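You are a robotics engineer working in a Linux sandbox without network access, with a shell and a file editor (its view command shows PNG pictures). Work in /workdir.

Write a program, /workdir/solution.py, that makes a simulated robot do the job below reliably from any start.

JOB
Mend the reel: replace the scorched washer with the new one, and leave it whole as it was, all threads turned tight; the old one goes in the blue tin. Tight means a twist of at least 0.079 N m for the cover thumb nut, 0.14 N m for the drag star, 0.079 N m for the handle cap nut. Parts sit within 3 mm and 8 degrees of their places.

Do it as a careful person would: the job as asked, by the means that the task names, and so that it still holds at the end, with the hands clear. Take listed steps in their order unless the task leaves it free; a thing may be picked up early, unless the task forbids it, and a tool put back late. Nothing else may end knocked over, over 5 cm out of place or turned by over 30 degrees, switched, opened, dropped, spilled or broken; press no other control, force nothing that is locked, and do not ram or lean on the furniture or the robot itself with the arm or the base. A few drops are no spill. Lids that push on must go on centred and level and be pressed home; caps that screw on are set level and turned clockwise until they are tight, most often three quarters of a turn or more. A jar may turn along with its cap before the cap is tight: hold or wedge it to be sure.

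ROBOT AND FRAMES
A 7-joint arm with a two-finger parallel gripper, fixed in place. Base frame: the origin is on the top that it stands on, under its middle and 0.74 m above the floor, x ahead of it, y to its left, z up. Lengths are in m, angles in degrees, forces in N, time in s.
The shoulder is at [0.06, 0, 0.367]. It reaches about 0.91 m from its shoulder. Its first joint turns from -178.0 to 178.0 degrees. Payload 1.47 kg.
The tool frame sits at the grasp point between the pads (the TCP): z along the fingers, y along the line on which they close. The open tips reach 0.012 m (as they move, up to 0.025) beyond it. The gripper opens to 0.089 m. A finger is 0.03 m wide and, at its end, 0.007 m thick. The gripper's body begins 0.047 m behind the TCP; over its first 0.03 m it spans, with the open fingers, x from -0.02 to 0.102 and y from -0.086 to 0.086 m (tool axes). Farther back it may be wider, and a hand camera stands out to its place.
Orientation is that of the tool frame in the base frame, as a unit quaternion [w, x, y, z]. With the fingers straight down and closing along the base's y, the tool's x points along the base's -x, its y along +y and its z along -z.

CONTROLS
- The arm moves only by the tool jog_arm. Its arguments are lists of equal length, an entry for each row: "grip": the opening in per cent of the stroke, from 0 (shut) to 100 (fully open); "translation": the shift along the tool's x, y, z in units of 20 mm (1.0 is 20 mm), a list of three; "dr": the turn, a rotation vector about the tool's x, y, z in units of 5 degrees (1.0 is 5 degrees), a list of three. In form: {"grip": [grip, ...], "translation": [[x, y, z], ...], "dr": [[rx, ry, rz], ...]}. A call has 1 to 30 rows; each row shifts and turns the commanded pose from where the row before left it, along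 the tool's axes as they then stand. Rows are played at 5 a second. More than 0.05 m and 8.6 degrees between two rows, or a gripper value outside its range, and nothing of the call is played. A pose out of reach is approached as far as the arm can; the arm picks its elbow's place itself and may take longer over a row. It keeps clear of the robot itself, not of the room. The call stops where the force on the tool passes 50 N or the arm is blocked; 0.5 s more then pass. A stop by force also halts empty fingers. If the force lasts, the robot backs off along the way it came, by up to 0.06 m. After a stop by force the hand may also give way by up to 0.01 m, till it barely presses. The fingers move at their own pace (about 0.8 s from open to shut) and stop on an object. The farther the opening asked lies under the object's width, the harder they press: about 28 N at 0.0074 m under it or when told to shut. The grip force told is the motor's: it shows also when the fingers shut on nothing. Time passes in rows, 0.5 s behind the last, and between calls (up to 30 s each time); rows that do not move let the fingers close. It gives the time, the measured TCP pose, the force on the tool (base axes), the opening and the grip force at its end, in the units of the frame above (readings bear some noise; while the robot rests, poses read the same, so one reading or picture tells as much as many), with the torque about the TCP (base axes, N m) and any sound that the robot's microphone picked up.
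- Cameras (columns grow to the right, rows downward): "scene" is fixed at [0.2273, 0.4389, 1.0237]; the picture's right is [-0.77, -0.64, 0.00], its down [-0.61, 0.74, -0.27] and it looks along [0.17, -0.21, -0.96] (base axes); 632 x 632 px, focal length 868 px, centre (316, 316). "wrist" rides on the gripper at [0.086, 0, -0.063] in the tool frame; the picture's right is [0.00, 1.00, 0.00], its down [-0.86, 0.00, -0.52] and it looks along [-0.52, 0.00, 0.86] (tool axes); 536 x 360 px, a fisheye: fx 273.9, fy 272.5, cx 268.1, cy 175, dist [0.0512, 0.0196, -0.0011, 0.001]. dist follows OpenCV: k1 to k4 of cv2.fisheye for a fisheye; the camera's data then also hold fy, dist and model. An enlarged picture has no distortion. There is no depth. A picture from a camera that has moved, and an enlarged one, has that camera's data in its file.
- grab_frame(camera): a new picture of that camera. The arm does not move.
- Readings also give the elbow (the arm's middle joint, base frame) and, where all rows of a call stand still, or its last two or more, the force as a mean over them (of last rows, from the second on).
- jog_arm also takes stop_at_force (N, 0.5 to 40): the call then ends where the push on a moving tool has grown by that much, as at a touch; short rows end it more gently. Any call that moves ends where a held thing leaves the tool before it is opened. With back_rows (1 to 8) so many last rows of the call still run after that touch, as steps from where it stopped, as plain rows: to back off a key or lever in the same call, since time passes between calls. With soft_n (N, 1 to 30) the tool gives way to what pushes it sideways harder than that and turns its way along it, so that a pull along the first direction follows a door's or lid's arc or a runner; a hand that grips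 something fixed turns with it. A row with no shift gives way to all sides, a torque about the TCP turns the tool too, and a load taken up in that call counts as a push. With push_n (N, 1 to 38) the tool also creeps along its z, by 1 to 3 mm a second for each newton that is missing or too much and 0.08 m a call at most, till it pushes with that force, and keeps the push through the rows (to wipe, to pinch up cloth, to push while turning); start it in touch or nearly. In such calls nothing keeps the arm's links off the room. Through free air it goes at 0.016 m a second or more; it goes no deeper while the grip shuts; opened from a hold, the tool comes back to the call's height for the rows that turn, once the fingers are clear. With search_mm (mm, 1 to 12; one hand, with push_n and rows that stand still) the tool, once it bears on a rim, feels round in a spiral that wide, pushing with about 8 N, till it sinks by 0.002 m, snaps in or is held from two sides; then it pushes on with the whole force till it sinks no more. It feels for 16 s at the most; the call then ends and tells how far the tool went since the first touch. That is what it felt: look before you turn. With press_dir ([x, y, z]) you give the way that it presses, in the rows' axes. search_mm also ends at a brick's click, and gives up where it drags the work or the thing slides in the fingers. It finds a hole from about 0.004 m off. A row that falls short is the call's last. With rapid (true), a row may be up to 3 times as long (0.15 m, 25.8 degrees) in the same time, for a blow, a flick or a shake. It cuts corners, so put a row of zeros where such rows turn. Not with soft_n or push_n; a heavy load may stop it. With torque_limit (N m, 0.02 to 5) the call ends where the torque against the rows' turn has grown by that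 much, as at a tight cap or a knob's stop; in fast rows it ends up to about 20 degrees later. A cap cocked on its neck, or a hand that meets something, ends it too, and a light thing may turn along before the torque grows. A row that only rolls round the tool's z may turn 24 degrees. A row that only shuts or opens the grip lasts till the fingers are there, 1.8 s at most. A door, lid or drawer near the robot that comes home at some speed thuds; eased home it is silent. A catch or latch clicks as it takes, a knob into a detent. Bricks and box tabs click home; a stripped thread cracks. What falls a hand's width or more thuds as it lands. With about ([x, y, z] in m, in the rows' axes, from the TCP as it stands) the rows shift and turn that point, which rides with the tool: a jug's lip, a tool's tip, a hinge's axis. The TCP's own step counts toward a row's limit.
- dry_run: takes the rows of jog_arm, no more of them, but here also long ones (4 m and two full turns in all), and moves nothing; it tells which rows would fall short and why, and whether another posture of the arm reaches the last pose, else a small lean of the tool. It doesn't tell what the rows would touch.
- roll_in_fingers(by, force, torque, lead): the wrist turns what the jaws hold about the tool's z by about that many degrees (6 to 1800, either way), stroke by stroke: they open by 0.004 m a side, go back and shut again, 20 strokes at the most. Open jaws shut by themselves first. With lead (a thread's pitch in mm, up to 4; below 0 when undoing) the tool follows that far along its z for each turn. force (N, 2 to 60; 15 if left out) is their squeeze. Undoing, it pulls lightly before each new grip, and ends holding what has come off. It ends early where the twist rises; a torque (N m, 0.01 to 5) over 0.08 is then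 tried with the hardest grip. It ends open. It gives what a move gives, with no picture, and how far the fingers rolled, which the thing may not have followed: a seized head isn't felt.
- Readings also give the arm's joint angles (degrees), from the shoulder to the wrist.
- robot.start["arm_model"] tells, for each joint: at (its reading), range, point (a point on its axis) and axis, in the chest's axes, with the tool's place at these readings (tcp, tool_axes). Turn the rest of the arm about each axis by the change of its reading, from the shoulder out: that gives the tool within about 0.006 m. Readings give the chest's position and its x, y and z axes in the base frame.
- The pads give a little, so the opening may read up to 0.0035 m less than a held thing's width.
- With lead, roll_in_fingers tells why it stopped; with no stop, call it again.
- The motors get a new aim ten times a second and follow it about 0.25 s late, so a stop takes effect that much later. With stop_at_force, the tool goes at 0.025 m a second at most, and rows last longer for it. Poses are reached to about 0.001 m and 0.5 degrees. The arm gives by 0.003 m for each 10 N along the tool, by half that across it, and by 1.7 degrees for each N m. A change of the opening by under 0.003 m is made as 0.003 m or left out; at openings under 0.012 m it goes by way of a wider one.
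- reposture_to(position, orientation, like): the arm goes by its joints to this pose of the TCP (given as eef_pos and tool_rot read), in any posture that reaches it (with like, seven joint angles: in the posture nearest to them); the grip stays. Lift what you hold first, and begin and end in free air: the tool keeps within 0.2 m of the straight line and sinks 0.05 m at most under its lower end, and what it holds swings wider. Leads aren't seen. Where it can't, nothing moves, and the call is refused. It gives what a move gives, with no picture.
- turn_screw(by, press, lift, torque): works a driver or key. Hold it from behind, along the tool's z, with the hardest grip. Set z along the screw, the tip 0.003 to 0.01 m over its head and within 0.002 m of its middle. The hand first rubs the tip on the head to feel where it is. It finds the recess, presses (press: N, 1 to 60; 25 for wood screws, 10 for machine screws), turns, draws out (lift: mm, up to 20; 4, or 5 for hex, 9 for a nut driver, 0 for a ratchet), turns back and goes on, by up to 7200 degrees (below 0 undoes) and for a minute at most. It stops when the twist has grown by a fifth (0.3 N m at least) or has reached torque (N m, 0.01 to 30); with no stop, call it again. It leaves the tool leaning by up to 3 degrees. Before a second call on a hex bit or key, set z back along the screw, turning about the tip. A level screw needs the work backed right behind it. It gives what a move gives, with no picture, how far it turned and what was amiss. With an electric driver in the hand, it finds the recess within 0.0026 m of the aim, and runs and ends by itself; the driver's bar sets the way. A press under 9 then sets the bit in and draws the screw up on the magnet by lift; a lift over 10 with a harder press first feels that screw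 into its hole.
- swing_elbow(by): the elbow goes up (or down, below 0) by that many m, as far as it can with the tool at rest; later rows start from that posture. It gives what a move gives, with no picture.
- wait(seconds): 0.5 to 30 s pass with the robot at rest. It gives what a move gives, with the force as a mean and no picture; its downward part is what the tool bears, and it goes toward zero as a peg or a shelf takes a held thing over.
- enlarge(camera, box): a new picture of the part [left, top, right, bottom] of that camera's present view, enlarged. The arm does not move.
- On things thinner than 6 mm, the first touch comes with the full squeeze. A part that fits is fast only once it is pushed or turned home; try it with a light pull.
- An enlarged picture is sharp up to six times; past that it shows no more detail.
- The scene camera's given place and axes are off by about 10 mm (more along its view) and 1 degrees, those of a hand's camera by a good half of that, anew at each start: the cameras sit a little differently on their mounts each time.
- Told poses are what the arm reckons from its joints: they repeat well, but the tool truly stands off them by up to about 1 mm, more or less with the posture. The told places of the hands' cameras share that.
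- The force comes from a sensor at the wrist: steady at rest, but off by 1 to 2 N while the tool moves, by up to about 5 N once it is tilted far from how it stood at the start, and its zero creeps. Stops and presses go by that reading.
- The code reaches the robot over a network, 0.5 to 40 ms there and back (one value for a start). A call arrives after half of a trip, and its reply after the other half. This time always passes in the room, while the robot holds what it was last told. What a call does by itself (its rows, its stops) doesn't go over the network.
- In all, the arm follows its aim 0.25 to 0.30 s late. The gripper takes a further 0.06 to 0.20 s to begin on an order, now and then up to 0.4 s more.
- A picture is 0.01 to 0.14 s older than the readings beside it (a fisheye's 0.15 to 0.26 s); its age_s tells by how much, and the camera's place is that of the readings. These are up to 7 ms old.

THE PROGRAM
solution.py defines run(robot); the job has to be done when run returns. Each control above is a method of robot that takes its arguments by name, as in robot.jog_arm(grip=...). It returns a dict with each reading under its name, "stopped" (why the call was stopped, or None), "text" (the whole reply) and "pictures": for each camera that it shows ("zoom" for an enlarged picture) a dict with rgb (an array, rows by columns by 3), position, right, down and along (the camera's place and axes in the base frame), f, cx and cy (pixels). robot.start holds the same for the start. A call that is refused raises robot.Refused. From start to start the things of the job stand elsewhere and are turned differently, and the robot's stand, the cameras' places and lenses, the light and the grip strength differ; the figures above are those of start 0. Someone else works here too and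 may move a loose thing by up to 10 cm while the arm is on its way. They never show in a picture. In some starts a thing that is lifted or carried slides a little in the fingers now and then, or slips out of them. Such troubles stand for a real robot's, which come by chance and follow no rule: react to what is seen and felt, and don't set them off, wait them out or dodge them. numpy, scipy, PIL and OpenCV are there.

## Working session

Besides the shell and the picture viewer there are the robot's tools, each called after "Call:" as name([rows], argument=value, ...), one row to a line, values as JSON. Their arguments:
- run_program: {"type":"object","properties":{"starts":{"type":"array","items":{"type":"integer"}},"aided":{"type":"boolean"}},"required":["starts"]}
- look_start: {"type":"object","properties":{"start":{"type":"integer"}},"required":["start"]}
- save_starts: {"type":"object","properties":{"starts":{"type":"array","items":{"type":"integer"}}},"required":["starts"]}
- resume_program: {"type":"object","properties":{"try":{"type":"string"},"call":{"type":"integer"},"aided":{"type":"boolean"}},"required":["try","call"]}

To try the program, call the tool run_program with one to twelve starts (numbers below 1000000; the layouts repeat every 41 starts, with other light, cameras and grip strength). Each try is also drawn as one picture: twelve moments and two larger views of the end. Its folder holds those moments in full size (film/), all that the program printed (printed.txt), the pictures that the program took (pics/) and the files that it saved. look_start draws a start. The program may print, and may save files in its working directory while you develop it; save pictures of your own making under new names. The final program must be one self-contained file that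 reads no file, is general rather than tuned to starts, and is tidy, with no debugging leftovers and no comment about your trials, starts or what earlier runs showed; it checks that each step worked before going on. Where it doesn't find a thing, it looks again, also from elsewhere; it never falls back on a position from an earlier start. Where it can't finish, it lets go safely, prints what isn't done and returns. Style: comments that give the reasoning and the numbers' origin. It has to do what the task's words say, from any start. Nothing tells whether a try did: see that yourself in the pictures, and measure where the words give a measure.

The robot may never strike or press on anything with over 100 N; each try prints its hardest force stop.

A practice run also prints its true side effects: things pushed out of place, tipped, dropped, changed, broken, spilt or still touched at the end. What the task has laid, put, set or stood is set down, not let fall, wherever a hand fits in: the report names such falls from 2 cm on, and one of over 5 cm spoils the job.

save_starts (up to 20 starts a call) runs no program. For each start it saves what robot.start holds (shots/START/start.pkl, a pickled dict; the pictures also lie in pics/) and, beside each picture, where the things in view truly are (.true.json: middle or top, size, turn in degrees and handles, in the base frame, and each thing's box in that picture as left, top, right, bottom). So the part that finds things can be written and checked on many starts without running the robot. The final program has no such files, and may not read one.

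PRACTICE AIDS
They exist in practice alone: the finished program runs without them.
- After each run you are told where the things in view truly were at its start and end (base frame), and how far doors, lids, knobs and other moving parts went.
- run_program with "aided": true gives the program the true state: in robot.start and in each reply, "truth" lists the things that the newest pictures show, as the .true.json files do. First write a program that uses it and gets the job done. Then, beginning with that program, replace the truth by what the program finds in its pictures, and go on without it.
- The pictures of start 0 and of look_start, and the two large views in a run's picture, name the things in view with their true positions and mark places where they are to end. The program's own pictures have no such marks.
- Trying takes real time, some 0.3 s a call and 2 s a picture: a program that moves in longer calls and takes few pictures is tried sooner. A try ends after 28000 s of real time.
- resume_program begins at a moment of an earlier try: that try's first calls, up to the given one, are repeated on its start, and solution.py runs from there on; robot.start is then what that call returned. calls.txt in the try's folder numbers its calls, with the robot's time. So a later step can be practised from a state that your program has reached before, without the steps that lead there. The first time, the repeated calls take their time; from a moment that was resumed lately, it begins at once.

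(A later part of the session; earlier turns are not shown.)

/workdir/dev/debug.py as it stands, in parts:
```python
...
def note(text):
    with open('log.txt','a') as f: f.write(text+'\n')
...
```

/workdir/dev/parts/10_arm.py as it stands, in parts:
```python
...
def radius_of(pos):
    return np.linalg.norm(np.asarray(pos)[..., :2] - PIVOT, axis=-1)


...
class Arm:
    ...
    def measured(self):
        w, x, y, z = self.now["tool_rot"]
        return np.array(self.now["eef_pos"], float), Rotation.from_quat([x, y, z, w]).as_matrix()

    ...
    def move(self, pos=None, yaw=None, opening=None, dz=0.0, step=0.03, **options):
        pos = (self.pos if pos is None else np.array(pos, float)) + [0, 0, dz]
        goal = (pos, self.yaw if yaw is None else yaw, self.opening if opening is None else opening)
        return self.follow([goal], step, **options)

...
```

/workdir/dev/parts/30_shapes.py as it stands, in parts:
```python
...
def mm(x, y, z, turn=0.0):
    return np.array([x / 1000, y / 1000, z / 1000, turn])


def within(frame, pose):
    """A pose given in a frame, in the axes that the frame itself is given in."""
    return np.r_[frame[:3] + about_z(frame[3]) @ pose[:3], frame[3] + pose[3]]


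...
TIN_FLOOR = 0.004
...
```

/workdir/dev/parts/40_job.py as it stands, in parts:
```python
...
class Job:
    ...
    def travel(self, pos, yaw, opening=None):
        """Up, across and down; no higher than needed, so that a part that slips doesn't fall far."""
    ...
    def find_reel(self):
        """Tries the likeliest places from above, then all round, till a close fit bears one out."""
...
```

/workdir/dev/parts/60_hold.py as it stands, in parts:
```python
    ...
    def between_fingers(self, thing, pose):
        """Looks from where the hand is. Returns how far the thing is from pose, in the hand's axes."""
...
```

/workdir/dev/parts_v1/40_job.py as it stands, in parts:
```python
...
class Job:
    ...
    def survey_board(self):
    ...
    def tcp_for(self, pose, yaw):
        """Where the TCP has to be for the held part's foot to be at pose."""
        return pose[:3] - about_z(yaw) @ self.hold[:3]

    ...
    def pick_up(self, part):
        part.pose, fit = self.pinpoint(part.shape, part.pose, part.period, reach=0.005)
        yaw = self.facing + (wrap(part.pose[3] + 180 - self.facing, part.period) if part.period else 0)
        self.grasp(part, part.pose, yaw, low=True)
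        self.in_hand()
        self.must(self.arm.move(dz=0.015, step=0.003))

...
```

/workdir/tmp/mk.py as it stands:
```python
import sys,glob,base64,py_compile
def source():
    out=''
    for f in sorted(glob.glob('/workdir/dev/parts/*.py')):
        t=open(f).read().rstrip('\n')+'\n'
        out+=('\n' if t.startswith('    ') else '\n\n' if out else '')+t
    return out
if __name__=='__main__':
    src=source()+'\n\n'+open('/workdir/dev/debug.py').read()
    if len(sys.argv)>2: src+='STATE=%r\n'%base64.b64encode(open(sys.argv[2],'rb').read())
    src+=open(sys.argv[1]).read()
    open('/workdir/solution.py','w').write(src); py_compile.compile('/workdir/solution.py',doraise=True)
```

View /workdir/tmp/a.png

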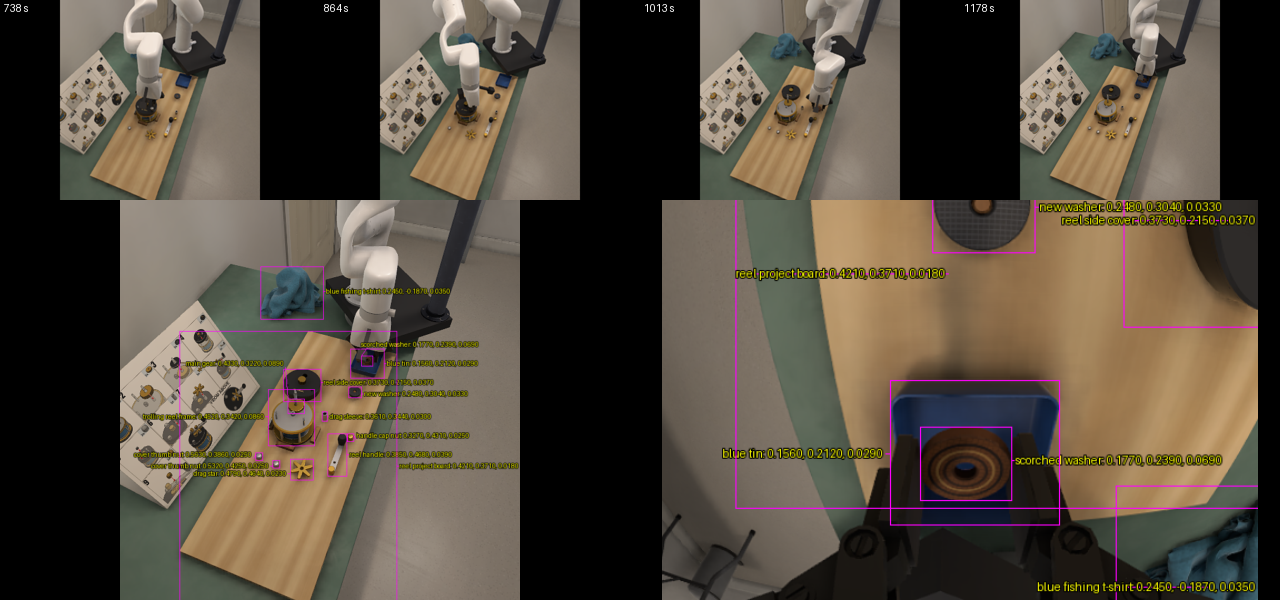

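```bash
cd /workdir && for s in 37 1 34; do echo "#### $s"; grep -E "^==|TROUBLE|on reel|between|seek|place|sound" runs/024_start$s/log.txt | cut -c1-125 | awk '/^==/{printf "\n%s ",$0; next} /on reel/{printf " |R %s %s %s %s %s %s %s",$3,$4,$5,$6,$7,$8,$9; next} /between/{gsub(/ +/," "); printf "\n     %s",$0; next} {printf "\n     %s",$0}' | sed -n '/== 10/,$p' ; echo; done | cut -c1-170 | head -150
```

```text
#### 37
== 10 put on the new washer 
      between 0.90 0.87 [ 0.006 -0.103 0. 0. -0.151] | 0.85 [-0.055 -0.11 -0.086]
      between 0.69 0.74 [-0.411 0.493 0. 0. -0.133] | 0.75 [-0.512 0.488 -0.099] |R 0.86 0.80 [-0.4 -0.22 0.332 0. ]
== 11 put on the cover 
      between 0.85 0.67 [ 0.23 0.1 0. -0.523 -0.24 ] | 0.68 [0.134 0.087 0.183]
      between 0.75 0.63 [ 0.025 0.653 0. -0.07 -0.667] | 0.78 [-0.256 0.658 0.361]
       !! TROUBLE the cover catches on its post c=487 t=871 p=(-1.2,1.0) foot=85.7 e=(0.3,0.2,-0.0) yaw=-0.1 w=22.0 F=(2.0,0.4,0.3
     place cover [0.15  0.    0.018 1.361]
      between 0.86 0.69 [ 0.043 0.164 0. -0.536 -0.297] | 0.72 [-0.073 0.15 0.206]
      between 0.70 0.49 [-0.491 0.405 0. 0.496 -0.666] | 0.77 [-0.696 0.473 0.744] |R 0.80 0.44 [ 0.068 -0.081 -0.15 -0.083]
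== 12 put on the cover thumb nut 
      between 0.61 0.90 [0.194 0.014 0. 0. 0.289] | 0.89 [-0.317 -0.011 -0.644]
      between 0.70 0.87 [-0.453 -0.798 0. 0. 0.442] | 0.91 [-0.043 -0.779 0.29 ] |R 0.73 0.93 [0.233 0.488 0.343 0. ]
== 13 put on the cover thumb nut 
      between 0.60 0.88 [ 0.123 -0.044 0. 0. 0.078] | 0.88 [ 0.132 -0.047 -0.009]
      between 0.59 0.92 [-0.575 -0.952 0. 0. 0.502] | 0.89 [-0.78 -0.975 -0.326] |R 0.66 0.90 [-0.086 0.284 -0.265 0. ]
== 14 put on the sleeve 
      between 0.78 0.88 [-0.51 0.123 0. 0. -0.04 ] | 0.88 [-0.081 0.148 0.499]
      between 0.76 0.90 [ 0.12 0.497 0. 0. -0.239] | 0.90 [0.158 0.499 0.12 ] |R 0.80 0.91 [0.167 0.634 0.826 0. ]
== 15 put on the drag star 
      between 0.81 0.56 [-0.252 0.396 0. -0.184 -0.741] | 0.71 [0.942 0.348 1.156]
      between 0.74 0.64 [-1.397 -0.702 0. 0.404 0.089] | 0.66 [-0.421 -0.672 0.844]
       !! TROUBLE the drag star has slid in the fingers c=734 t=1320 p=(27.1,1.0) foot=157.0 e=(0.2,0.2,0.0) yaw=119.9 w=50.0 F=(0
     place drag star [-0.15  -0.035  0.018  0.377]
      between 0.81 0.59 [-0.036 0.175 0. 0.316 0.22 ] | 0.68 [0.871 0.21 0.968]
      between 0.74 0.56 [-1.514 -1.188 0. 0.093 -0.864] | 0.72 [-1.535 -1.189 0.364]
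       !! TROUBLE the drag star has slid in the fingers c=759 t=1363 p=(27.4,0.7) foot=157.1 e=(0.4,0.1,0.1) yaw=119.8 w=50.0 F=(0
     place drag star [-0.15  -0.035  0.018  0.453]
      between 0.80 0.62 [-0.525 0.373 0. 0.21 -0.374] | 0.69 [-1.045 0.195 -0.462]
      between 0.73 0.65 [-0.947 -0.752 0. 0.419 0.572] | 0.78 [ 2.035 -0.733 2.519] |R 0.89 0.57 [-0.262 1.042 1.622 -0.289] 
       !! TROUBLE the drag star is not down on its seat c=827 t=1523 p=(88.3,6.3) tip=173.8 e=(-0.3,0.7,-0.4) yaw=0.2 w=64.0 F=(0. |R 0.88 0.60 [-0.041 0.425 0.988 -1.333
     place drag star [-0.145 -0.06   0.018 -1.758]
      between 0.83 0.63 [-0.016 0.48 0. 0.266 -0.501] | 0.71 [0.7 0.557 0.915]
      between 0.76 0.66 [-0.716 -0.8 0. 0.261 0.802] | 0.81 [ 2.192 -0.761 2.437] |R 0.90 0.71 [-0.203 0.62 0.751 -0.3 ]
== 16 put on the handle 
      between 0.87 0.88 [-0.241 0.241 0. 0.027 -0.285] | 0.88 [-0.568 0.214 -0.25 ]
      between 0.84 0.73 [-0.336 0.592 0. -0.134 -0.643] | 0.79 [-1.352 0.516 -0.623] |R 0.81 0.83 [ 0.016 -0.061 -0.092 0.015]
== 17 put on the handle cap nut 
      between 0.54 0.74 [ 0.16 -0.374 0. 0. -2.223] | 0.80 [-2.777 -0.457 -2.991]
      between 0.61 0.87 [ 0.376 -0.085 0. 0. -0.296] | 0.87 [ 0.327 -0.086 0.037] |R 0.73 0.62 [-0.152 0.261 0.44 0. ]
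#### 1
== 10 put on the new washer 
      between 0.88 0.89 [-0.052 0.278 0. 0. -0.209] | 0.88 [-0.117 0.277 -0.084]
      between 0.70 0.74 [-0.615 0.238 0. 0. -0.477] | 0.77 [-0.771 0.235 -0.111] |R 0.91 0.81 [-0.663 -0.114 0.568 0. ]
== 11 put on the cover 
      between 0.84 0.61 [-0.276 0.075 0. 0.139 0.298] | 0.71 [-0.044 0.15 0.315]
      between 0.76 0.59 [ 0.441 -0.402 0. -0.438 -0.325] | 0.76 [ 0.378 -0.438 0.428] |R 0.82 0.72 [-0.111 0.174 0.286 -0.966] 
== 12 put on the cover thumb nut 
      between 0.56 0.85 [0.29 0.212 0. 0. 0.319] | 0.84 [ 0.018 0.219 -0.37 ]
      between 0.70 0.90 [-1.114 -0.931 0. 0. 0.67 ] | 0.94 [-0.751 -0.916 0.216] |R 0.70 0.91 [ 0.097 -0.067 -0.618 0.
== 13 put on the cover thumb nut 
      between 0.61 0.89 [ 0.552 -0.181 0. 0. 0.202] | 0.89 [ 0.169 -0.199 -0.479]
      between 0.59 0.91 [-1.026 -0.69 0. 0. 0.101] | 0.88 [-1.678 -0.717 -0.639]
       !! TROUBLE the cover thumb nut catches on its post c=567 t=1040 p=(-23.4,35.4) foot=115.1 e=(-0.3,0.1,0.0) yaw=120.6 w=15.1
     place cover thumb nut [-0.11   0.025  0.018  0.618]
      between 0.59 0.87 [ 0.161 0.041 0. 0. -1.589] | 0.84 [-3.181 -0.262 -3.141]
      between 0.63 0.89 [-0.39 -0.2 0. 0. 0.456] | 0.92 [-1.33 -0.275 -1.021] |R 0.66 0.72 [ 0.084 0.146 -0.293 0.
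== 14 put on the sleeve 
      between 0.76 0.87 [ 0.16 0.205 0. 0. -0.151] | 0.87 [-0.103 0.2 -0.215]
      between 0.76 0.92 [0.663 0.693 0. 0. 0.064] | 0.93 [ 0.632 0.689 -0.046] |R 0.83 0.69 [-0.046 0.291 0.536 0. ]
== 15 put on the drag star 
      between 0.83 0.70 [-0.159 -0.239 0. -0.813 -0.557] | 0.68 [-0.302 -0.281 -0.068]
      between 0.75 0.70 [-2.078 -0.493 0. 0.684 -0.926] | 0.67 [-2.43 -0.433 -0.05 ]
       !! TROUBLE the drag star has slid in the fingers c=695 t=1272 p=(26.5,1.6) foot=157.1 e=(0.3,0.3,0.1) yaw=120.3 w=50.1 F=(-
     place drag star [-0.1   -0.09   0.018  1.725]
      between 0.79 0.70 [-0.921 -0.565 0. 0.462 -0.353] | 0.67 [-1.851 -0.597 -0.918]
      between 0.75 0.70 [-1.053 -0.64 0. -0.287 -0.043] | 0.72 [-0.88 -0.634 0.176] |R 0.86 0.67 [ 0.019 0.604 0.799 -1.214]
== 16 put on the handle 
      between 0.87 0.88 [ 0.095 0.349 0. 0.034 -0.441] | 0.87 [-0.547 0.32 -0.578]
      between 0.83 0.72 [-0.483 0.719 0. -0.242 -0.666] | 0.69 [-1.465 0.706 -0.666] |R 0.84 0.79 [ 0.214 0.137 0.051 -0.034]
== 17 put on the handle cap nut 
      between 0.61 0.93 [0.122 0.023 0. 0. 0.085] | 0.93 [-0.256 0.024 -0.447]
      between 0.60 0.84 [-0.265 0.182 0. 0. -0.414] | 0.86 [-0.921 0.16 -0.519] |R 0.71 0.71 [-0.171 -0.22 -0.689 0. ]
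#### 34
== 10 put on the new washer 
      between 0.87 0.86 [ 0.162 -0.268 0. 0. -0.015] | 0.85 [ 0.031 -0.27 -0.152]
      between 0.62 0.74 [-0.436 0.775 0. 0. -0.193] | 0.75 [-0.384 0.755 0.121] |R 0.86 0.70 [0.054 0.035 0.609 0. ]
== 11 put on the cover 
      between 0.87 0.78 [-0.044 0.285 0. -0.23 -0.105] | 0.77 [-0.076 0.289 0.161]
      between 0.81 0.64 [-0.139 0.056 0. -0.081 -0.134] | 0.80 [-0.139 0.036 0.4 ] |R 0.81 0.72 [-0.001 -0.251 0.207 0.061] 
== 12 put on the cover thumb nut 
      between 0.11 0.19 [-3.945 7.103 0. 0. 1.782] | 0.20 [-0.635 7.321 3.278]
       !! TROUBLE the cover thumb nut is no longer where it was c=462 t=857 p=(-77.1,-120.4) tip=37.0 e=(0.1,0.0,0.1) yaw=-0.0 w=2
     seek cover thumb nut 0.87 [-0.133 -0.111  0.018  2.625]
      between 0.70 0.86 [ 0.201 -0.117 0. 0. -0.093] | 0.81 [-0.571 -0.07 -0.872]
      between 0.73 0.89 [-0.612 0.19 0. 0. 0.518] | 0.89 [0.087 0.187 0.578] |R 0.74 0.66 [-0.004 -0.249 -0.802 0. ]
== 13 put on the cover thumb nut 
      between 0.65 0.91 [0.462 0.222 0. 0. 0.297] | 0.94 [-0.078 0.211 -0.781]
      between 0.65 0.96 [1.036 0.016 0. 0. 0.033] | 0.91 [ 0.623 0.032 -0.449] |R 0.65 0.90 [ 0.027 -0.033 0.341 0.
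== 14 put on the sleeve 
      between 0.84 0.92 [-0.112 0.061 0. 0. 0.204] | 0.92 [-0.114 0.06 -0.096]
      between 0.75 0.93 [ 0.691 -0.122 0. 0. 0.175] | 0.93 [ 0.817 -0.122 0.053] |R 0.86 0.92 [0.193 0.512 0.233 0. ]
== 15 put on the drag star 
      between 0.81 0.71 [-0.228 0.165 0. -0.347 -0.329] | 0.68 [-0.151 0.23 0.191]
      between 0.78 0.73 [0.908 0.218 0. 0.822 0.326] | 0.73 [1.571 0.198 0.588] |R 0.89 0.67 [0.114 0.263 0.549 0.263] 
== 16 put on the handle 
      between 0.88 0.88 [ 0.061 0.251 0. 0.024 -0.272] | 0.89 [-0.366 0.246 -0.499]
      between 0.79 0.67 [-0.308 0.184 0. -0.564 -0.413] | 0.71 [-0.443 0.21 0.262] |R 0.85 0.62 [ 0.077 0.042 0.537 -0.177]
== 17 put on the handle cap nut 
      between 0.70 0.85 [ 0.335 0.101 0. 0. -0.336] | 0.90 [-0.856 0.143 -1.466]
      between 0.51 0.90 [-0.368 0.451 0. 0. -1.266] | 0.90 [-1.157 0.436 -0.461] |R 0.70 0.89 [ 0.295 -0.042 -0.014 0.
```

```bash
cd /workdir && sed -n '/== 13 /,/== 14 /p' runs/024_start1/log.txt | cut -c1-150 | head -48; sed -n '/== 11 /,/TROUBLE/p' runs/024_start37/log.txt | cut -c1-150 | tail -18
```

```text
== 13 put on the cover thumb nut
reel 0.84 0.88 [ 0.142  0.316  0.    -0.004]
  pinpoint 0.81 0.87 [-0.493 -0.423  0.     0.   ]
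  pinpoint 0.79 0.87 [ 0.078 -0.099  0.     0.   ]
  between 0.61 0.89 [ 0.552 -0.181  0.     0.     0.202] | 0.89 [ 0.169 -0.199 -0.479]
  grasp c=537 t=1001 p=(-110.5,41.1) tip=20.8 e=(-0.5,-0.7,0.3) yaw=0.5 w=15.1 F=(-0.6,1.1,0.5) Tz=0.0 
  between 0.59 0.91 [-1.026 -0.69   0.     0.     0.101] | 0.88 [-1.678 -0.717 -0.639]
  over c=541 t=1010 p=(-22.6,35.2) foot=119.2 e=(-0.5,-0.1,0.1) yaw=120.6 w=15.1 F=(-0.4,1.0,-0.1) Tz=-0.01 
  down c=542 t=1013 p=(-22.2,35.3) foot=114.7 e=(-0.1,0.0,0.0) yaw=120.6 w=15.1 F=(-0.2,1.2,0.0) Tz=0.0 
  down c=543 t=1014 p=(-22.1,35.3) foot=114.6 e=(0.1,0.0,-0.0) yaw=120.6 w=15.1 F=(-0.3,1.1,0.2) Tz=0.0 
  down c=546 t=1017 p=(-23.1,34.7) foot=114.9 e=(-0.2,0.1,0.0) yaw=120.6 w=15.1 F=(-0.5,1.3,0.4) Tz=0.01 
  down c=549 t=1021 p=(-21.4,35.7) foot=114.2 e=(0.0,-0.2,0.0) yaw=120.6 w=15.1 F=(-0.4,0.9,0.0) Tz=0.0 
  down c=552 t=1024 p=(-21.7,34.4) foot=113.7 e=(-0.2,-0.1,0.0) yaw=120.6 w=15.1 F=(-0.1,1.3,0.2) Tz=0.0 
  down c=555 t=1027 p=(-23.3,36.2) foot=115.0 e=(-0.5,0.2,0.0) yaw=120.6 w=15.1 F=(-0.3,0.9,0.0) Tz=0.0 
  down c=558 t=1031 p=(-22.7,34.2) foot=114.6 e=(-0.5,-0.1,0.0) yaw=120.6 w=15.1 F=(-0.5,1.3,0.4) Tz=0.0 
  down c=561 t=1034 p=(-22.4,35.5) foot=114.7 e=(-0.3,-0.8,0.0) yaw=120.6 w=15.1 F=(-0.3,1.0,0.2) Tz=-0.01 
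  down c=564 t=1037 p=(-21.8,35.1) foot=113.8 e=(-0.7,-0.1,0.0) yaw=120.6 w=15.1 F=(-0.3,1.1,0.0) Tz=0.0 
  down c=567 t=1040 p=(-23.4,35.4) foot=115.1 e=(-0.3,0.1,0.0) yaw=120.6 w=15.1 F=(-0.5,1.2,0.2) Tz=0.0 
  !! TROUBLE the cover thumb nut catches on its post c=567 t=1040 p=(-23.4,35.4) foot=115.1 e=(-0.3,0.1,0.0) yaw=120.6 w=15.1 F=(-0.5,1.2,0.2) Tz=0.0 
[saved c567 at call 567]
  lifted False c=568 t=1041 p=(-23.1,35.4) foot=120.1 e=(0.0,0.1,0.0) yaw=120.6 w=15.1 F=(-0.5,0.9,-0.2) Tz=0.0 
place cover thumb nut [-0.11   0.025  0.018  0.618]
  set True -0.1 c=571 t=1051 p=(-110.2,25.6) foot=17.9 e=(-0.5,-0.9,0.0) yaw=0.1 w=15.1 F=(-0.9,1.1,0.0) Tz=0.0 
reel 0.84 0.76 [-0.177 -0.401  0.    -0.411]
  pinpoint 0.83 0.89 [-0.519 -0.057  0.     0.   ]
  pinpoint 0.77 0.94 [-0.431 -1.041  0.     0.   ]
  between 0.59 0.87 [ 0.161  0.041  0.     0.    -1.589] | 0.84 [-3.181 -0.262 -3.141]
  grasp c=588 t=1073 p=(-110.0,23.8) tip=20.5 e=(-0.3,-1.2,-0.1) yaw=0.5 w=15.1 F=(-0.6,1.1,-0.1) Tz=0.0 
  between 0.63 0.89 [-0.39  -0.2    0.     0.     0.456] | 0.92 [-1.33  -0.275 -1.021]
  over c=592 t=1082 p=(-22.6,35.4) foot=119.2 e=(-0.3,-0.3,0.1) yaw=120.1 w=15.1 F=(-0.6,0.9,0.1) Tz=0.0 
  down c=593 t=1085 p=(-22.4,36.0) foot=114.1 e=(-0.1,0.3,-0.0) yaw=120.1 w=15.1 F=(-0.4,0.9,0.5) Tz=0.0 
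  down c=594 t=1086 p=(-22.3,36.0) foot=114.1 e=(-0.0,0.2,-0.0) yaw=120.1 w=15.1 F=(-0.6,0.8,0.7) Tz=0.0 
  down c=597 t=1089 p=(-23.2,35.2) foot=114.8 e=(-0.2,0.2,0.0) yaw=120.1 w=15.1 F=(-0.6,1.1,0.4) Tz=0.0 
  down c=600 t=1092 p=(-21.4,36.2) foot=114.0 e=(0.1,-0.3,-0.0) yaw=120.1 w=15.1 F=(-0.8,0.4,0.3) Tz=0.0 
  down c=603 t=1097 p=(-21.2,35.4) foot=110.9 e=(0.3,0.4,-0.0) yaw=120.1 w=15.1 F=(-0.4,1.7,-1.1) Tz=-0.01 
  started c=605 t=1101 p=(-22.7,37.4) foot=110.1 e=(-0.2,1.2,0.7) yaw=-59.9 w=15.1 F=(-0.4,3.8,2.6) Tz=0.02 
  pull 0.001 -0.9
  pull 0.002 1.2
  pull 0.003 3.8
  do 1.00 False c=611 t=1111 p=(-22.5,34.9) foot=109.3 e=(0.0,-1.3,0.4) yaw=-59.6 w=15.1 F=(1.6,-0.8,0.8) Tz=0.01 
  do 1.50 False c=613 t=1117 p=(-22.6,35.8) foot=108.4 e=(-0.1,-0.3,-0.0) yaw=-59.9 w=15.1 F=(-1.0,1.0,-0.1) Tz=0.01 
  do 2.00 False c=615 t=1123 p=(-22.2,35.9) foot=107.9 e=(0.2,-0.3,-0.0) yaw=-59.9 w=15.1 F=(-0.5,1.1,0.1) Tz=-0.01 
  do 2.50 False c=617 t=1128 p=(-22.3,36.2) foot=107.9 e=(0.1,0.1,0.5) yaw=-59.6 w=15.1 F=(-0.2,1.1,0.4) Tz=0.01 
  do 3.00 False c=619 t=1134 p=(-22.7,36.0) foot=107.0 e=(-0.3,-0.2,0.1) yaw=-59.7 w=15.1 F=(-0.7,0.4,0.0) Tz=0.0 
  do 3.50 False c=621 t=1140 p=(-22.2,35.9) foot=106.7 e=(0.2,-0.3,0.3) yaw=-59.9 w=15.1 F=(-0.8,1.5,0.0) Tz=0.01 
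  do 4.00 False c=623 t=1146 p=(-22.8,36.5) foot=105.8 e=(-0.4,0.3,-0.1) yaw=-59.6 w=15.1 F=(-1.0,0.9,0.1) Tz=-0.01 
  do 4.50 False c=625 t=1152 p=(-22.9,36.5) foot=105.5 e=(-0.4,0.4,0.1) yaw=-59.9 w=15.1 F=(-0.6,1.1,0.4) Tz=-0.01 
  do 5.00 False c=627 t=1158 p=(-22.9,37.1) foot=105.2 e=(-0.4,0.9,0.3) yaw=-59.9 w=15.1 F=(-2.4,2.6,-0.2) Tz=-0.01 
  grasp c=443 t=806 p=(150.2,-3.8) tip=43.0 e=(-0.6,-0.4,0.0) yaw=0.7 w=22.0 F=(0.5,0.4,0.2) Tz=0.02 
  between 0.75 0.63 [ 0.025  0.653  0.    -0.07  -0.667] | 0.78 [-0.256  0.658  0.361]
  over c=447 t=813 p=(-0.5,-0.1) foot=156.5 e=(0.2,-0.2,-0.5) yaw=0.1 w=22.0 F=(0.4,0.4,-0.3) Tz=0.02 
  down c=450 t=830 p=(-1.1,0.0) foot=86.0 e=(-0.3,-0.1,0.0) yaw=0.2 w=22.0 F=(0.8,0.1,0.8) Tz=0.03 
  down c=451 t=831 p=(-1.1,0.0) foot=86.0 e=(-0.3,-0.1,0.0) yaw=0.2 w=22.0 F=(0.9,0.2,0.7) Tz=0.02 
  down c=454 t=834 p=(-1.3,-0.1) foot=86.0 e=(0.4,-0.2,-0.0) yaw=0.2 w=22.0 F=(1.7,0.4,0.1) Tz=0.04 
  down c=457 t=837 p=(-0.0,-0.0) foot=86.1 e=(-0.2,-0.2,0.0) yaw=0.2 w=22.0 F=(0.5,0.2,0.1) Tz=0.01 
  down c=460 t=841 p=(-0.9,0.2) foot=86.1 e=(-0.1,0.1,0.0) yaw=1.1 w=22.0 F=(0.6,0.8,0.3) Tz=-0.01 
  down c=463 t=844 p=(-0.5,-0.0) foot=86.1 e=(0.2,-0.1,0.0) yaw=-1.0 w=22.0 F=(0.8,0.2,0.6) Tz=0.08 
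  down c=466 t=847 p=(-0.7,0.5) foot=85.9 e=(0.1,0.4,0.0) yaw=2.1 w=22.0 F=(0.9,0.2,0.2) Tz=-0.05 
  down c=469 t=851 p=(-0.7,-0.0) foot=85.9 e=(0.0,-0.1,-0.0) yaw=-2.0 w=22.0 F=(0.6,0.6,0.7) Tz=0.15 
  down c=472 t=854 p=(-1.0,0.0) foot=86.1 e=(-0.2,0.9,0.0) yaw=-0.3 w=22.0 F=(-0.3,2.8,0.1) Tz=-0.04 
  down c=475 t=857 p=(-0.9,0.5) foot=85.8 e=(-0.2,-0.6,-0.0) yaw=-0.2 w=22.0 F=(1.0,0.5,0.2) Tz=0.01 
  down c=478 t=860 p=(-1.2,-0.1) foot=86.5 e=(0.3,0.5,0.0) yaw=-0.4 w=22.0 F=(0.5,1.2,-0.6) Tz=-0.02 
  down c=481 t=864 p=(-0.6,0.3) foot=85.8 e=(-0.6,-0.5,0.0) yaw=0.1 w=22.0 F=(0.3,0.4,-0.1) Tz=0.01 
  down c=484 t=867 p=(-0.6,0.1) foot=86.0 e=(-0.5,0.7,0.0) yaw=-0.1 w=22.0 F=(-0.1,1.7,0.4) Tz=-0.04 
  down c=487 t=871 p=(-1.2,1.0) foot=85.7 e=(0.3,0.2,-0.0) yaw=-0.1 w=22.0 F=(2.0,0.4,0.3) Tz=-0.03 
  !! TROUBLE the cover catches on its post c=487 t=871 p=(-1.2,1.0) foot=85.7 e=(0.3,0.2,-0.0) yaw=-0.1 w=22.0 F=(2.0,0.4,0.3) Tz=-0.03 
```

```bash
cd /workdir && cat > dev/r4.py <<'EOF'
@guarded
def run(robot):
    job=Job(robot); arm=job.arm; job.find_reel(); job.survey_board()
    job.pick_up(job.new)
    oz=job.zoom
    def zoom(p,r):
        v=oz(p,r); pos,rot=arm.measured()
        note(f"   cam in tool {rot.T@(np.array(v.picture['position'])-pos)*1e3} tilt {np.degrees(rot[:2,2])} q {arm.now['joint angles']}")
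        return v
    job.zoom=zoom
    hand=lambda: np.r_[arm.measured()[0],arm.yaw]
    job.between_fingers(job.new,within(hand(),job.hold))
    for turn in (0,60,120,60,0,-60,0,120,120,0):
        job.travel(within(job.reel,mm(-22,36,230))[:3],job.facing+turn)
        note(f"turn {turn}"); job.between_fingers(job.new,within(hand(),job.hold))
    job.zoom=oz
    floor=job.tin.pose+[0,0,TIN_FLOOR,0]
    for dz in (0.15,0.08,0.04,0.005):
        st=arm.move(job.tcp_for(floor,job.facing)+[0,0,dz],job.facing)
        note(f"{dz} {st} {arm.now['joint angles']} {arm.now['elbow']} r={radius_of(arm.measured()[0]):.3f} "+arm.now['text'][-200:].replace('\n','|'))
    note(str(robot.start['arm_model']))
EOF
python3 tmp/mk.py dev/r4.py
```

```text
(no output)
```

Call:
run_program(starts=[8,1])

```text
start 8: the program ran to its end; ended at 96 s after 75 calls; force stops 0; side effects: rl disc is still touched; picture: runs/025_start8/film.png
truly, at the start (base frame, m): new washer middle [0.248, 0.304, 0.033], turned -135.0 degrees; reel side cover middle [0.449, 0.343, 0.103], turned -135.0 degrees; drag sleeve middle [0.43, 0.324, 0.112], turned -135.0 degrees; reel handle middle [0.418, 0.312, 0.159], turned -135.0 degrees; cover thumb nut middle [0.439, 0.384, 0.112], turned -135.0 degrees; cover thumb nut middle [0.49, 0.333, 0.112], turned -135.0 degrees; drag star middle [0.43, 0.324, 0.129], turned -135.0 degrees; handle cap nut middle [0.43, 0.324, 0.151], turned -135.0 degrees; tin top [0.156, 0.212, 0.022], turned -135.0 degrees; trolling reel frame middle [0.45, 0.341, 0.086], turned -135.0 degrees; reel project board middle [0.421, 0.371, 0.018], turned -135.0 degrees; blue tin middle [0.156, 0.212, 0.029], turned -135.0 degrees
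truly, at the end (base frame, m): new washer middle [0.156, 0.211, 0.105], turned -140.0 degrees; reel side cover middle [0.449, 0.343, 0.103], turned -135.0 degrees; drag sleeve middle [0.43, 0.324, 0.112], turned -135.0 degrees; reel handle middle [0.418, 0.312, 0.159], turned -135.0 degrees; cover thumb nut middle [0.439, 0.384, 0.112], turned -135.0 degrees; cover thumb nut middle [0.49, 0.333, 0.112], turned -135.0 degrees; drag star middle [0.43, 0.324, 0.129], turned -135.0 degrees; handle cap nut middle [0.43, 0.324, 0.151], turned -135.0 degrees; scorched washer middle [0.43, 0.324, 0.097], turned -135.0 degrees; tin top [0.156, 0.212, 0.022], turned -135.0 degrees; blue tin middle [0.156, 0.212, 0.029], turned -135.0 degrees; trolling reel frame middle [0.45, 0.341, 0.086], turned -135.0 degrees; reel project board middle [0.421, 0.371, 0.018], turned -135.0 degrees; blue fishing t-shirt middle [0.245, -0.187, 0.035], its own corners (two of the hem, then the upper outer ends) [[0.305, -0.133, 0.002], [0.264, -0.199, 0.001], [0.164, -0.129, 0.001], [0.339, -0.196, 0.003]], the middle of its top edge [0.142, -0.215, 0.002], 17% lying open

start 1: the program ran to its end; ended at 95 s after 75 calls; force stops 0; side effects: rl disc is still touched; picture: runs/025_start1/film.png
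truly, at the start (base frame, m): new washer middle [0.233, -0.247, 0.033], turned 135.0 degrees; reel side cover middle [0.272, -0.449, 0.103], turned 135.0 degrees; reel handle middle [0.241, -0.418, 0.159], turned 135.0 degrees; cover thumb nut middle [0.313, -0.439, 0.112], turned 135.0 degrees; cover thumb nut middle [0.263, -0.49, 0.112], turned 135.0 degrees; drag star middle [0.253, -0.43, 0.129], turned 135.0 degrees; handle cap nut middle [0.253, -0.43, 0.151], turned 135.0 degrees; tin top [0.141, -0.156, 0.022], turned 135.0 degrees; trolling reel frame middle [0.271, -0.45, 0.086], turned 135.0 degrees; reel project board middle [0.301, -0.421, 0.018], turned 135.0 degrees; reel leaflet middle [0.125, -0.649, 0.133], turned 138.0 degrees
truly, at the end (base frame, m): new washer middle [0.142, -0.156, 0.029], turned 135.0 degrees; reel side cover middle [0.272, -0.449, 0.103], turned 135.0 degrees; drag sleeve middle [0.253, -0.43, 0.112], turned 135.0 degrees; reel handle middle [0.241, -0.418, 0.159], turned 135.0 degrees; cover thumb nut middle [0.313, -0.439, 0.112], turned 135.0 degrees; cover thumb nut middle [0.263, -0.49, 0.112], turned 135.0 degrees; drag star middle [0.253, -0.43, 0.129], turned 135.0 degrees; handle cap nut middle [0.253, -0.43, 0.151], turned 135.0 degrees; scorched washer middle [0.253, -0.43, 0.097], turned 135.0 degrees; tin top [0.141, -0.156, 0.022], turned 135.0 degrees; blue tin middle [0.141, -0.156, 0.029], turned 135.0 degrees; reel project board middle [0.301, -0.421, 0.018], turned 135.0 degrees; trolling reel frame middle [0.271, -0.45, 0.086], turned 135.0 degrees; blue fishing t-shirt middle [-0.257, -0.245, 0.035], its own corners (two of the hem, then the upper outer ends) [[-0.203, -0.305, 0.002], [-0.27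, -0.264, 0.001], [-0.199, -0.164, 0.001], [-0.266, -0.339, 0.003]], the middle of its top edge [-0.285, -0.143, 0.002], 17% lying open
```

```bash
cd /workdir && sed -n '/grasp/,$p' runs/025_start1/log.txt | cut -c1-170 | head -37; echo; tail -5 runs/025_start8/log.txt | cut -c1-1200
```

```text
  grasp c=38 t=59 p=(169.5,-115.0) tip=31.1 e=(-0.3,0.2,0.1) yaw=0.0 w=36.1 F=(-0.1,-0.1,0.0) Tz=0.0 
   cam in tool [ 86.599  -0.107 -62.334] tilt [-0.044 -0.106] q [-71.6, 10.5, 12.6, 161.7, -16.3, 8.3, 1.7]
  between 0.80 0.75 [-0.446  0.079  0.     0.    -0.471] | 0.81 [-0.439  0.053  0.095]
turn 0
   cam in tool [ 86.806   0.155 -62.04 ] tilt [ 0.106 -0.044] q [-85.1, 18.5, 19.1, 111.1, -7.7, 51.5, -17.3]
  between 0.72 0.72 [-0.097 -0.181  0.     0.    -0.443] | 0.75 [-0.45  -0.238 -0.358]
turn 60
   cam in tool [ 86.582   0.765 -61.971] tilt [ 0.143 -0.212] q [-91.0, 19.3, 25.6, 111.2, -10.4, 51.6, -75.1]
  between 0.74 0.73 [-0.28  -0.682  0.     0.    -0.502] | 0.78 [-0.753 -0.736 -0.501]
turn 120
   cam in tool [ 85.904   0.596 -62.167] tilt [ 0.161 -0.021] q [-100.7, 21.3, 36.4, 110.9, -15.6, 52.6, -131.5]
  between 0.66 0.65 [-1.585 -0.75   0.     0.    -0.555] | 0.74 [-1.511 -0.786  0.216]
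turn 60
   cam in tool [ 86.861   1.012 -62.348] tilt [ 0.129 -0.099] q [-93.2, 19.7, 28.0, 111.1, -11.5, 51.9, -74.4]
  between 0.75 0.71 [-0.591 -0.674  0.     0.    -0.597] | 0.79 [-0.69  -0.68  -0.046]
turn 0
   cam in tool [ 86.81   -0.09  -62.339] tilt [ 0.106 -0.043] q [-83.6, 18.4, 17.5, 111.1, -6.9, 51.4, -18.1]
  between 0.73 0.74 [-0.154  0.361  0.     0.    -0.321] | 0.76 [-0.345  0.349 -0.193]
turn -60
   cam in tool [ 86.511  -0.573 -62.336] tilt [0.091 0.07 ] q [-77.3, 17.9, 10.7, 111.1, -4.0, 51.3, 40.0]
  between 0.76 0.64 [-0.521  0.279  0.     0.    -0.604] | 0.80 [-0.468  0.259  0.202]
turn 0
   cam in tool [ 86.997  -0.106 -62.267] tilt [0.044 0.106] q [-82.7, 18.4, 16.6, 110.9, -6.5, 51.6, -17.8]
  between 0.76 0.61 [-0.196  0.441  0.     0.    -0.518] | 0.77 [-0.014  0.379  0.296]
turn 120
   cam in tool [ 85.902   0.494 -62.204] tilt [ 0.07  -0.091] q [-99.9, 21.2, 35.5, 110.9, -15.2, 52.5, -131.8]
  between 0.65 0.72 [-0.933 -0.809  0.     0.    -0.471] | 0.75 [-1.06  -0.81  -0.137]
turn 120
   cam in tool [ 85.902   0.494 -62.204] tilt [ 0.07  -0.091] q [-99.9, 21.2, 35.5, 110.9, -15.2, 52.5, -131.8]
  between 0.66 0.71 [-1.102 -0.734  0.     0.    -0.589] | 0.74 [-1.133 -0.703 -0.07 ]
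turn 0
   cam in tool [ 86.786  -0.035 -62.466] tilt [0.044 0.106] q [-85.0, 18.6, 19.0, 110.9, -7.5, 51.7, -17.6]
  between 0.74 0.72 [-0.492  0.056  0.     0.    -0.439] | 0.75 [-0.468  0.047  0.092]
0.15 None [-78.4, -44.3, 19.4, 172.8, 14.7, 61.4, -29.3] [0.0433, 0.169, 0.611] r=0.181 61.4, -29.3]|elbow: [0.0433, 0.169, 0.611]|joints allow a turn about the tool's z 
0.08 None [-78.7, -25.2, 22.5, 177.1, 16.3, 38.3, -28.2] [0.0639, 0.083, 0.653] r=0.181 .3, -28.2]|elbow: [0.0639, 0.083, 0.653]|joints allow a turn about the tool's z of
0.04 None [-82.4, -9.0, 24.7, 177.0, 12.1, 22.2, -25.4] [0.082, 0.0021, 0.6638] r=0.181 .2, -25.4]|elbow: [0.082, 0.0021, 0.6638]|joints allow a turn about the tool's z o
0.005 None [-86.1, 6.6, 16.9, 175.1, -20.2, 9.2, -4.1] [0.0809, -0.0829, 0.652] r=0.181 .2, -4.1]|elbow: [0.0809, -0.0829, 0.652]|joints allow a turn about the tool's z o

0.15 None [43.6, -41.3, 26.8, 171.9, 23.4, 48.9, 3.3] [-0.0709, -0.092, 0.6181] r=0.233  3.3]|elbow: [-0.0709, -0.092, 0.6181]|joints allow a turn about the tool's z of: [160.0, -240.0]|chest position: [0.0, -0.0002, 0.3672]|chest axes: [[1.0, 0.0, 0.0], [0.0, 1.0, 0.0], [0.0, 0.0, 1.0]]
0.08 None [42.5, -20.9, 31.8, 175.4, 26.6, 25.2, 3.1] [-0.0051, -0.0221, 0.6571] r=0.233 .2, 3.1]|elbow: [-0.0051, -0.0221, 0.6571]|joints allow a turn about the tool's z of: [40.0, 0.0]|chest position: [0.0, -0.0002, 0.3672]|chest axes: [[1.0, 0.0, 0.0], [0.0, 1.0, 0.0], [0.0, 0.0, 1.0]]
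0.04 the pose is out of reach [42.5, -21.0, 31.8, 175.3, 26.6, 25.3, 3.1] [-0.0051, -0.0221, 0.6571] r=0.233 t's body; short by 0.02 m and 0.0 degrees)|joints allow a turn about the tool's z of: [40.0, 0.0]|chest position: [0.0, -0.0002, 0.3672]|chest axes: [[1.0, 0.0, 0.0], [0.0, 1.0, 0.0], [0.0, 0.0, 1.0]]
0.005 the pose is out of reach [42.5, -21.0, 31.8, 175.3, 26.6, 25.3, 3.1] [-0.0051, -0.0221, 0.6571] r=0.233 's body; short by 0.025 m and 0.0 degrees)|joints allow a turn about the tool's z of: [40.0, 0.0]|chest position: [0.0, -0.0002, 0.3672]|chest axes: [[1.0, 0.0, 0.0], [0.0, 1.0, 0.0], [0.0, 0.0, 1.0]]
{'at': [57.62, -4.32, 6.02, 118.02, 0.49, 66.27, -116.56], 'range': [[-175.0, 175.0], [-116.0, 118.0], [-175.0, 175.0], [-3.0, 181.0], [-175.0, 175.0], [-95.0, 178.0], [-175.0, 175.0]], 'point': [[0.06, 0.0, 0.0], [0.06, 0.0, 0.0], [0.0482, -0.0186, 0.2922], [0.0714, 0.0283, 0.2961], [0.225, 0.3369, 0.2293], [0.225, 0.3369, 0.2293], [0.259, 0.4049, 0.1323]], 'axis': [[0.0, 0.0, 1.0], [-0.8446, 0.5355, 0.0], [-0.0404, -0.0636, 0.9972], [-0.8959, 0.4442, -0.0079], [0.4095, 0.8188, -0.4023], [-0.8944, 0.4473, 0.0], [0.0001, 0.0001, -1.0]], 'slides': [False, False, False, False, False, False, False], 'tcp': [0.259, 0.4049, -0.0175], 'tool_axes': [[-1.0, 0.0001, -0.0001], [0.0001, 1.0, 0.0001], [0.0001, 0.0001, -1.0]]}
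```

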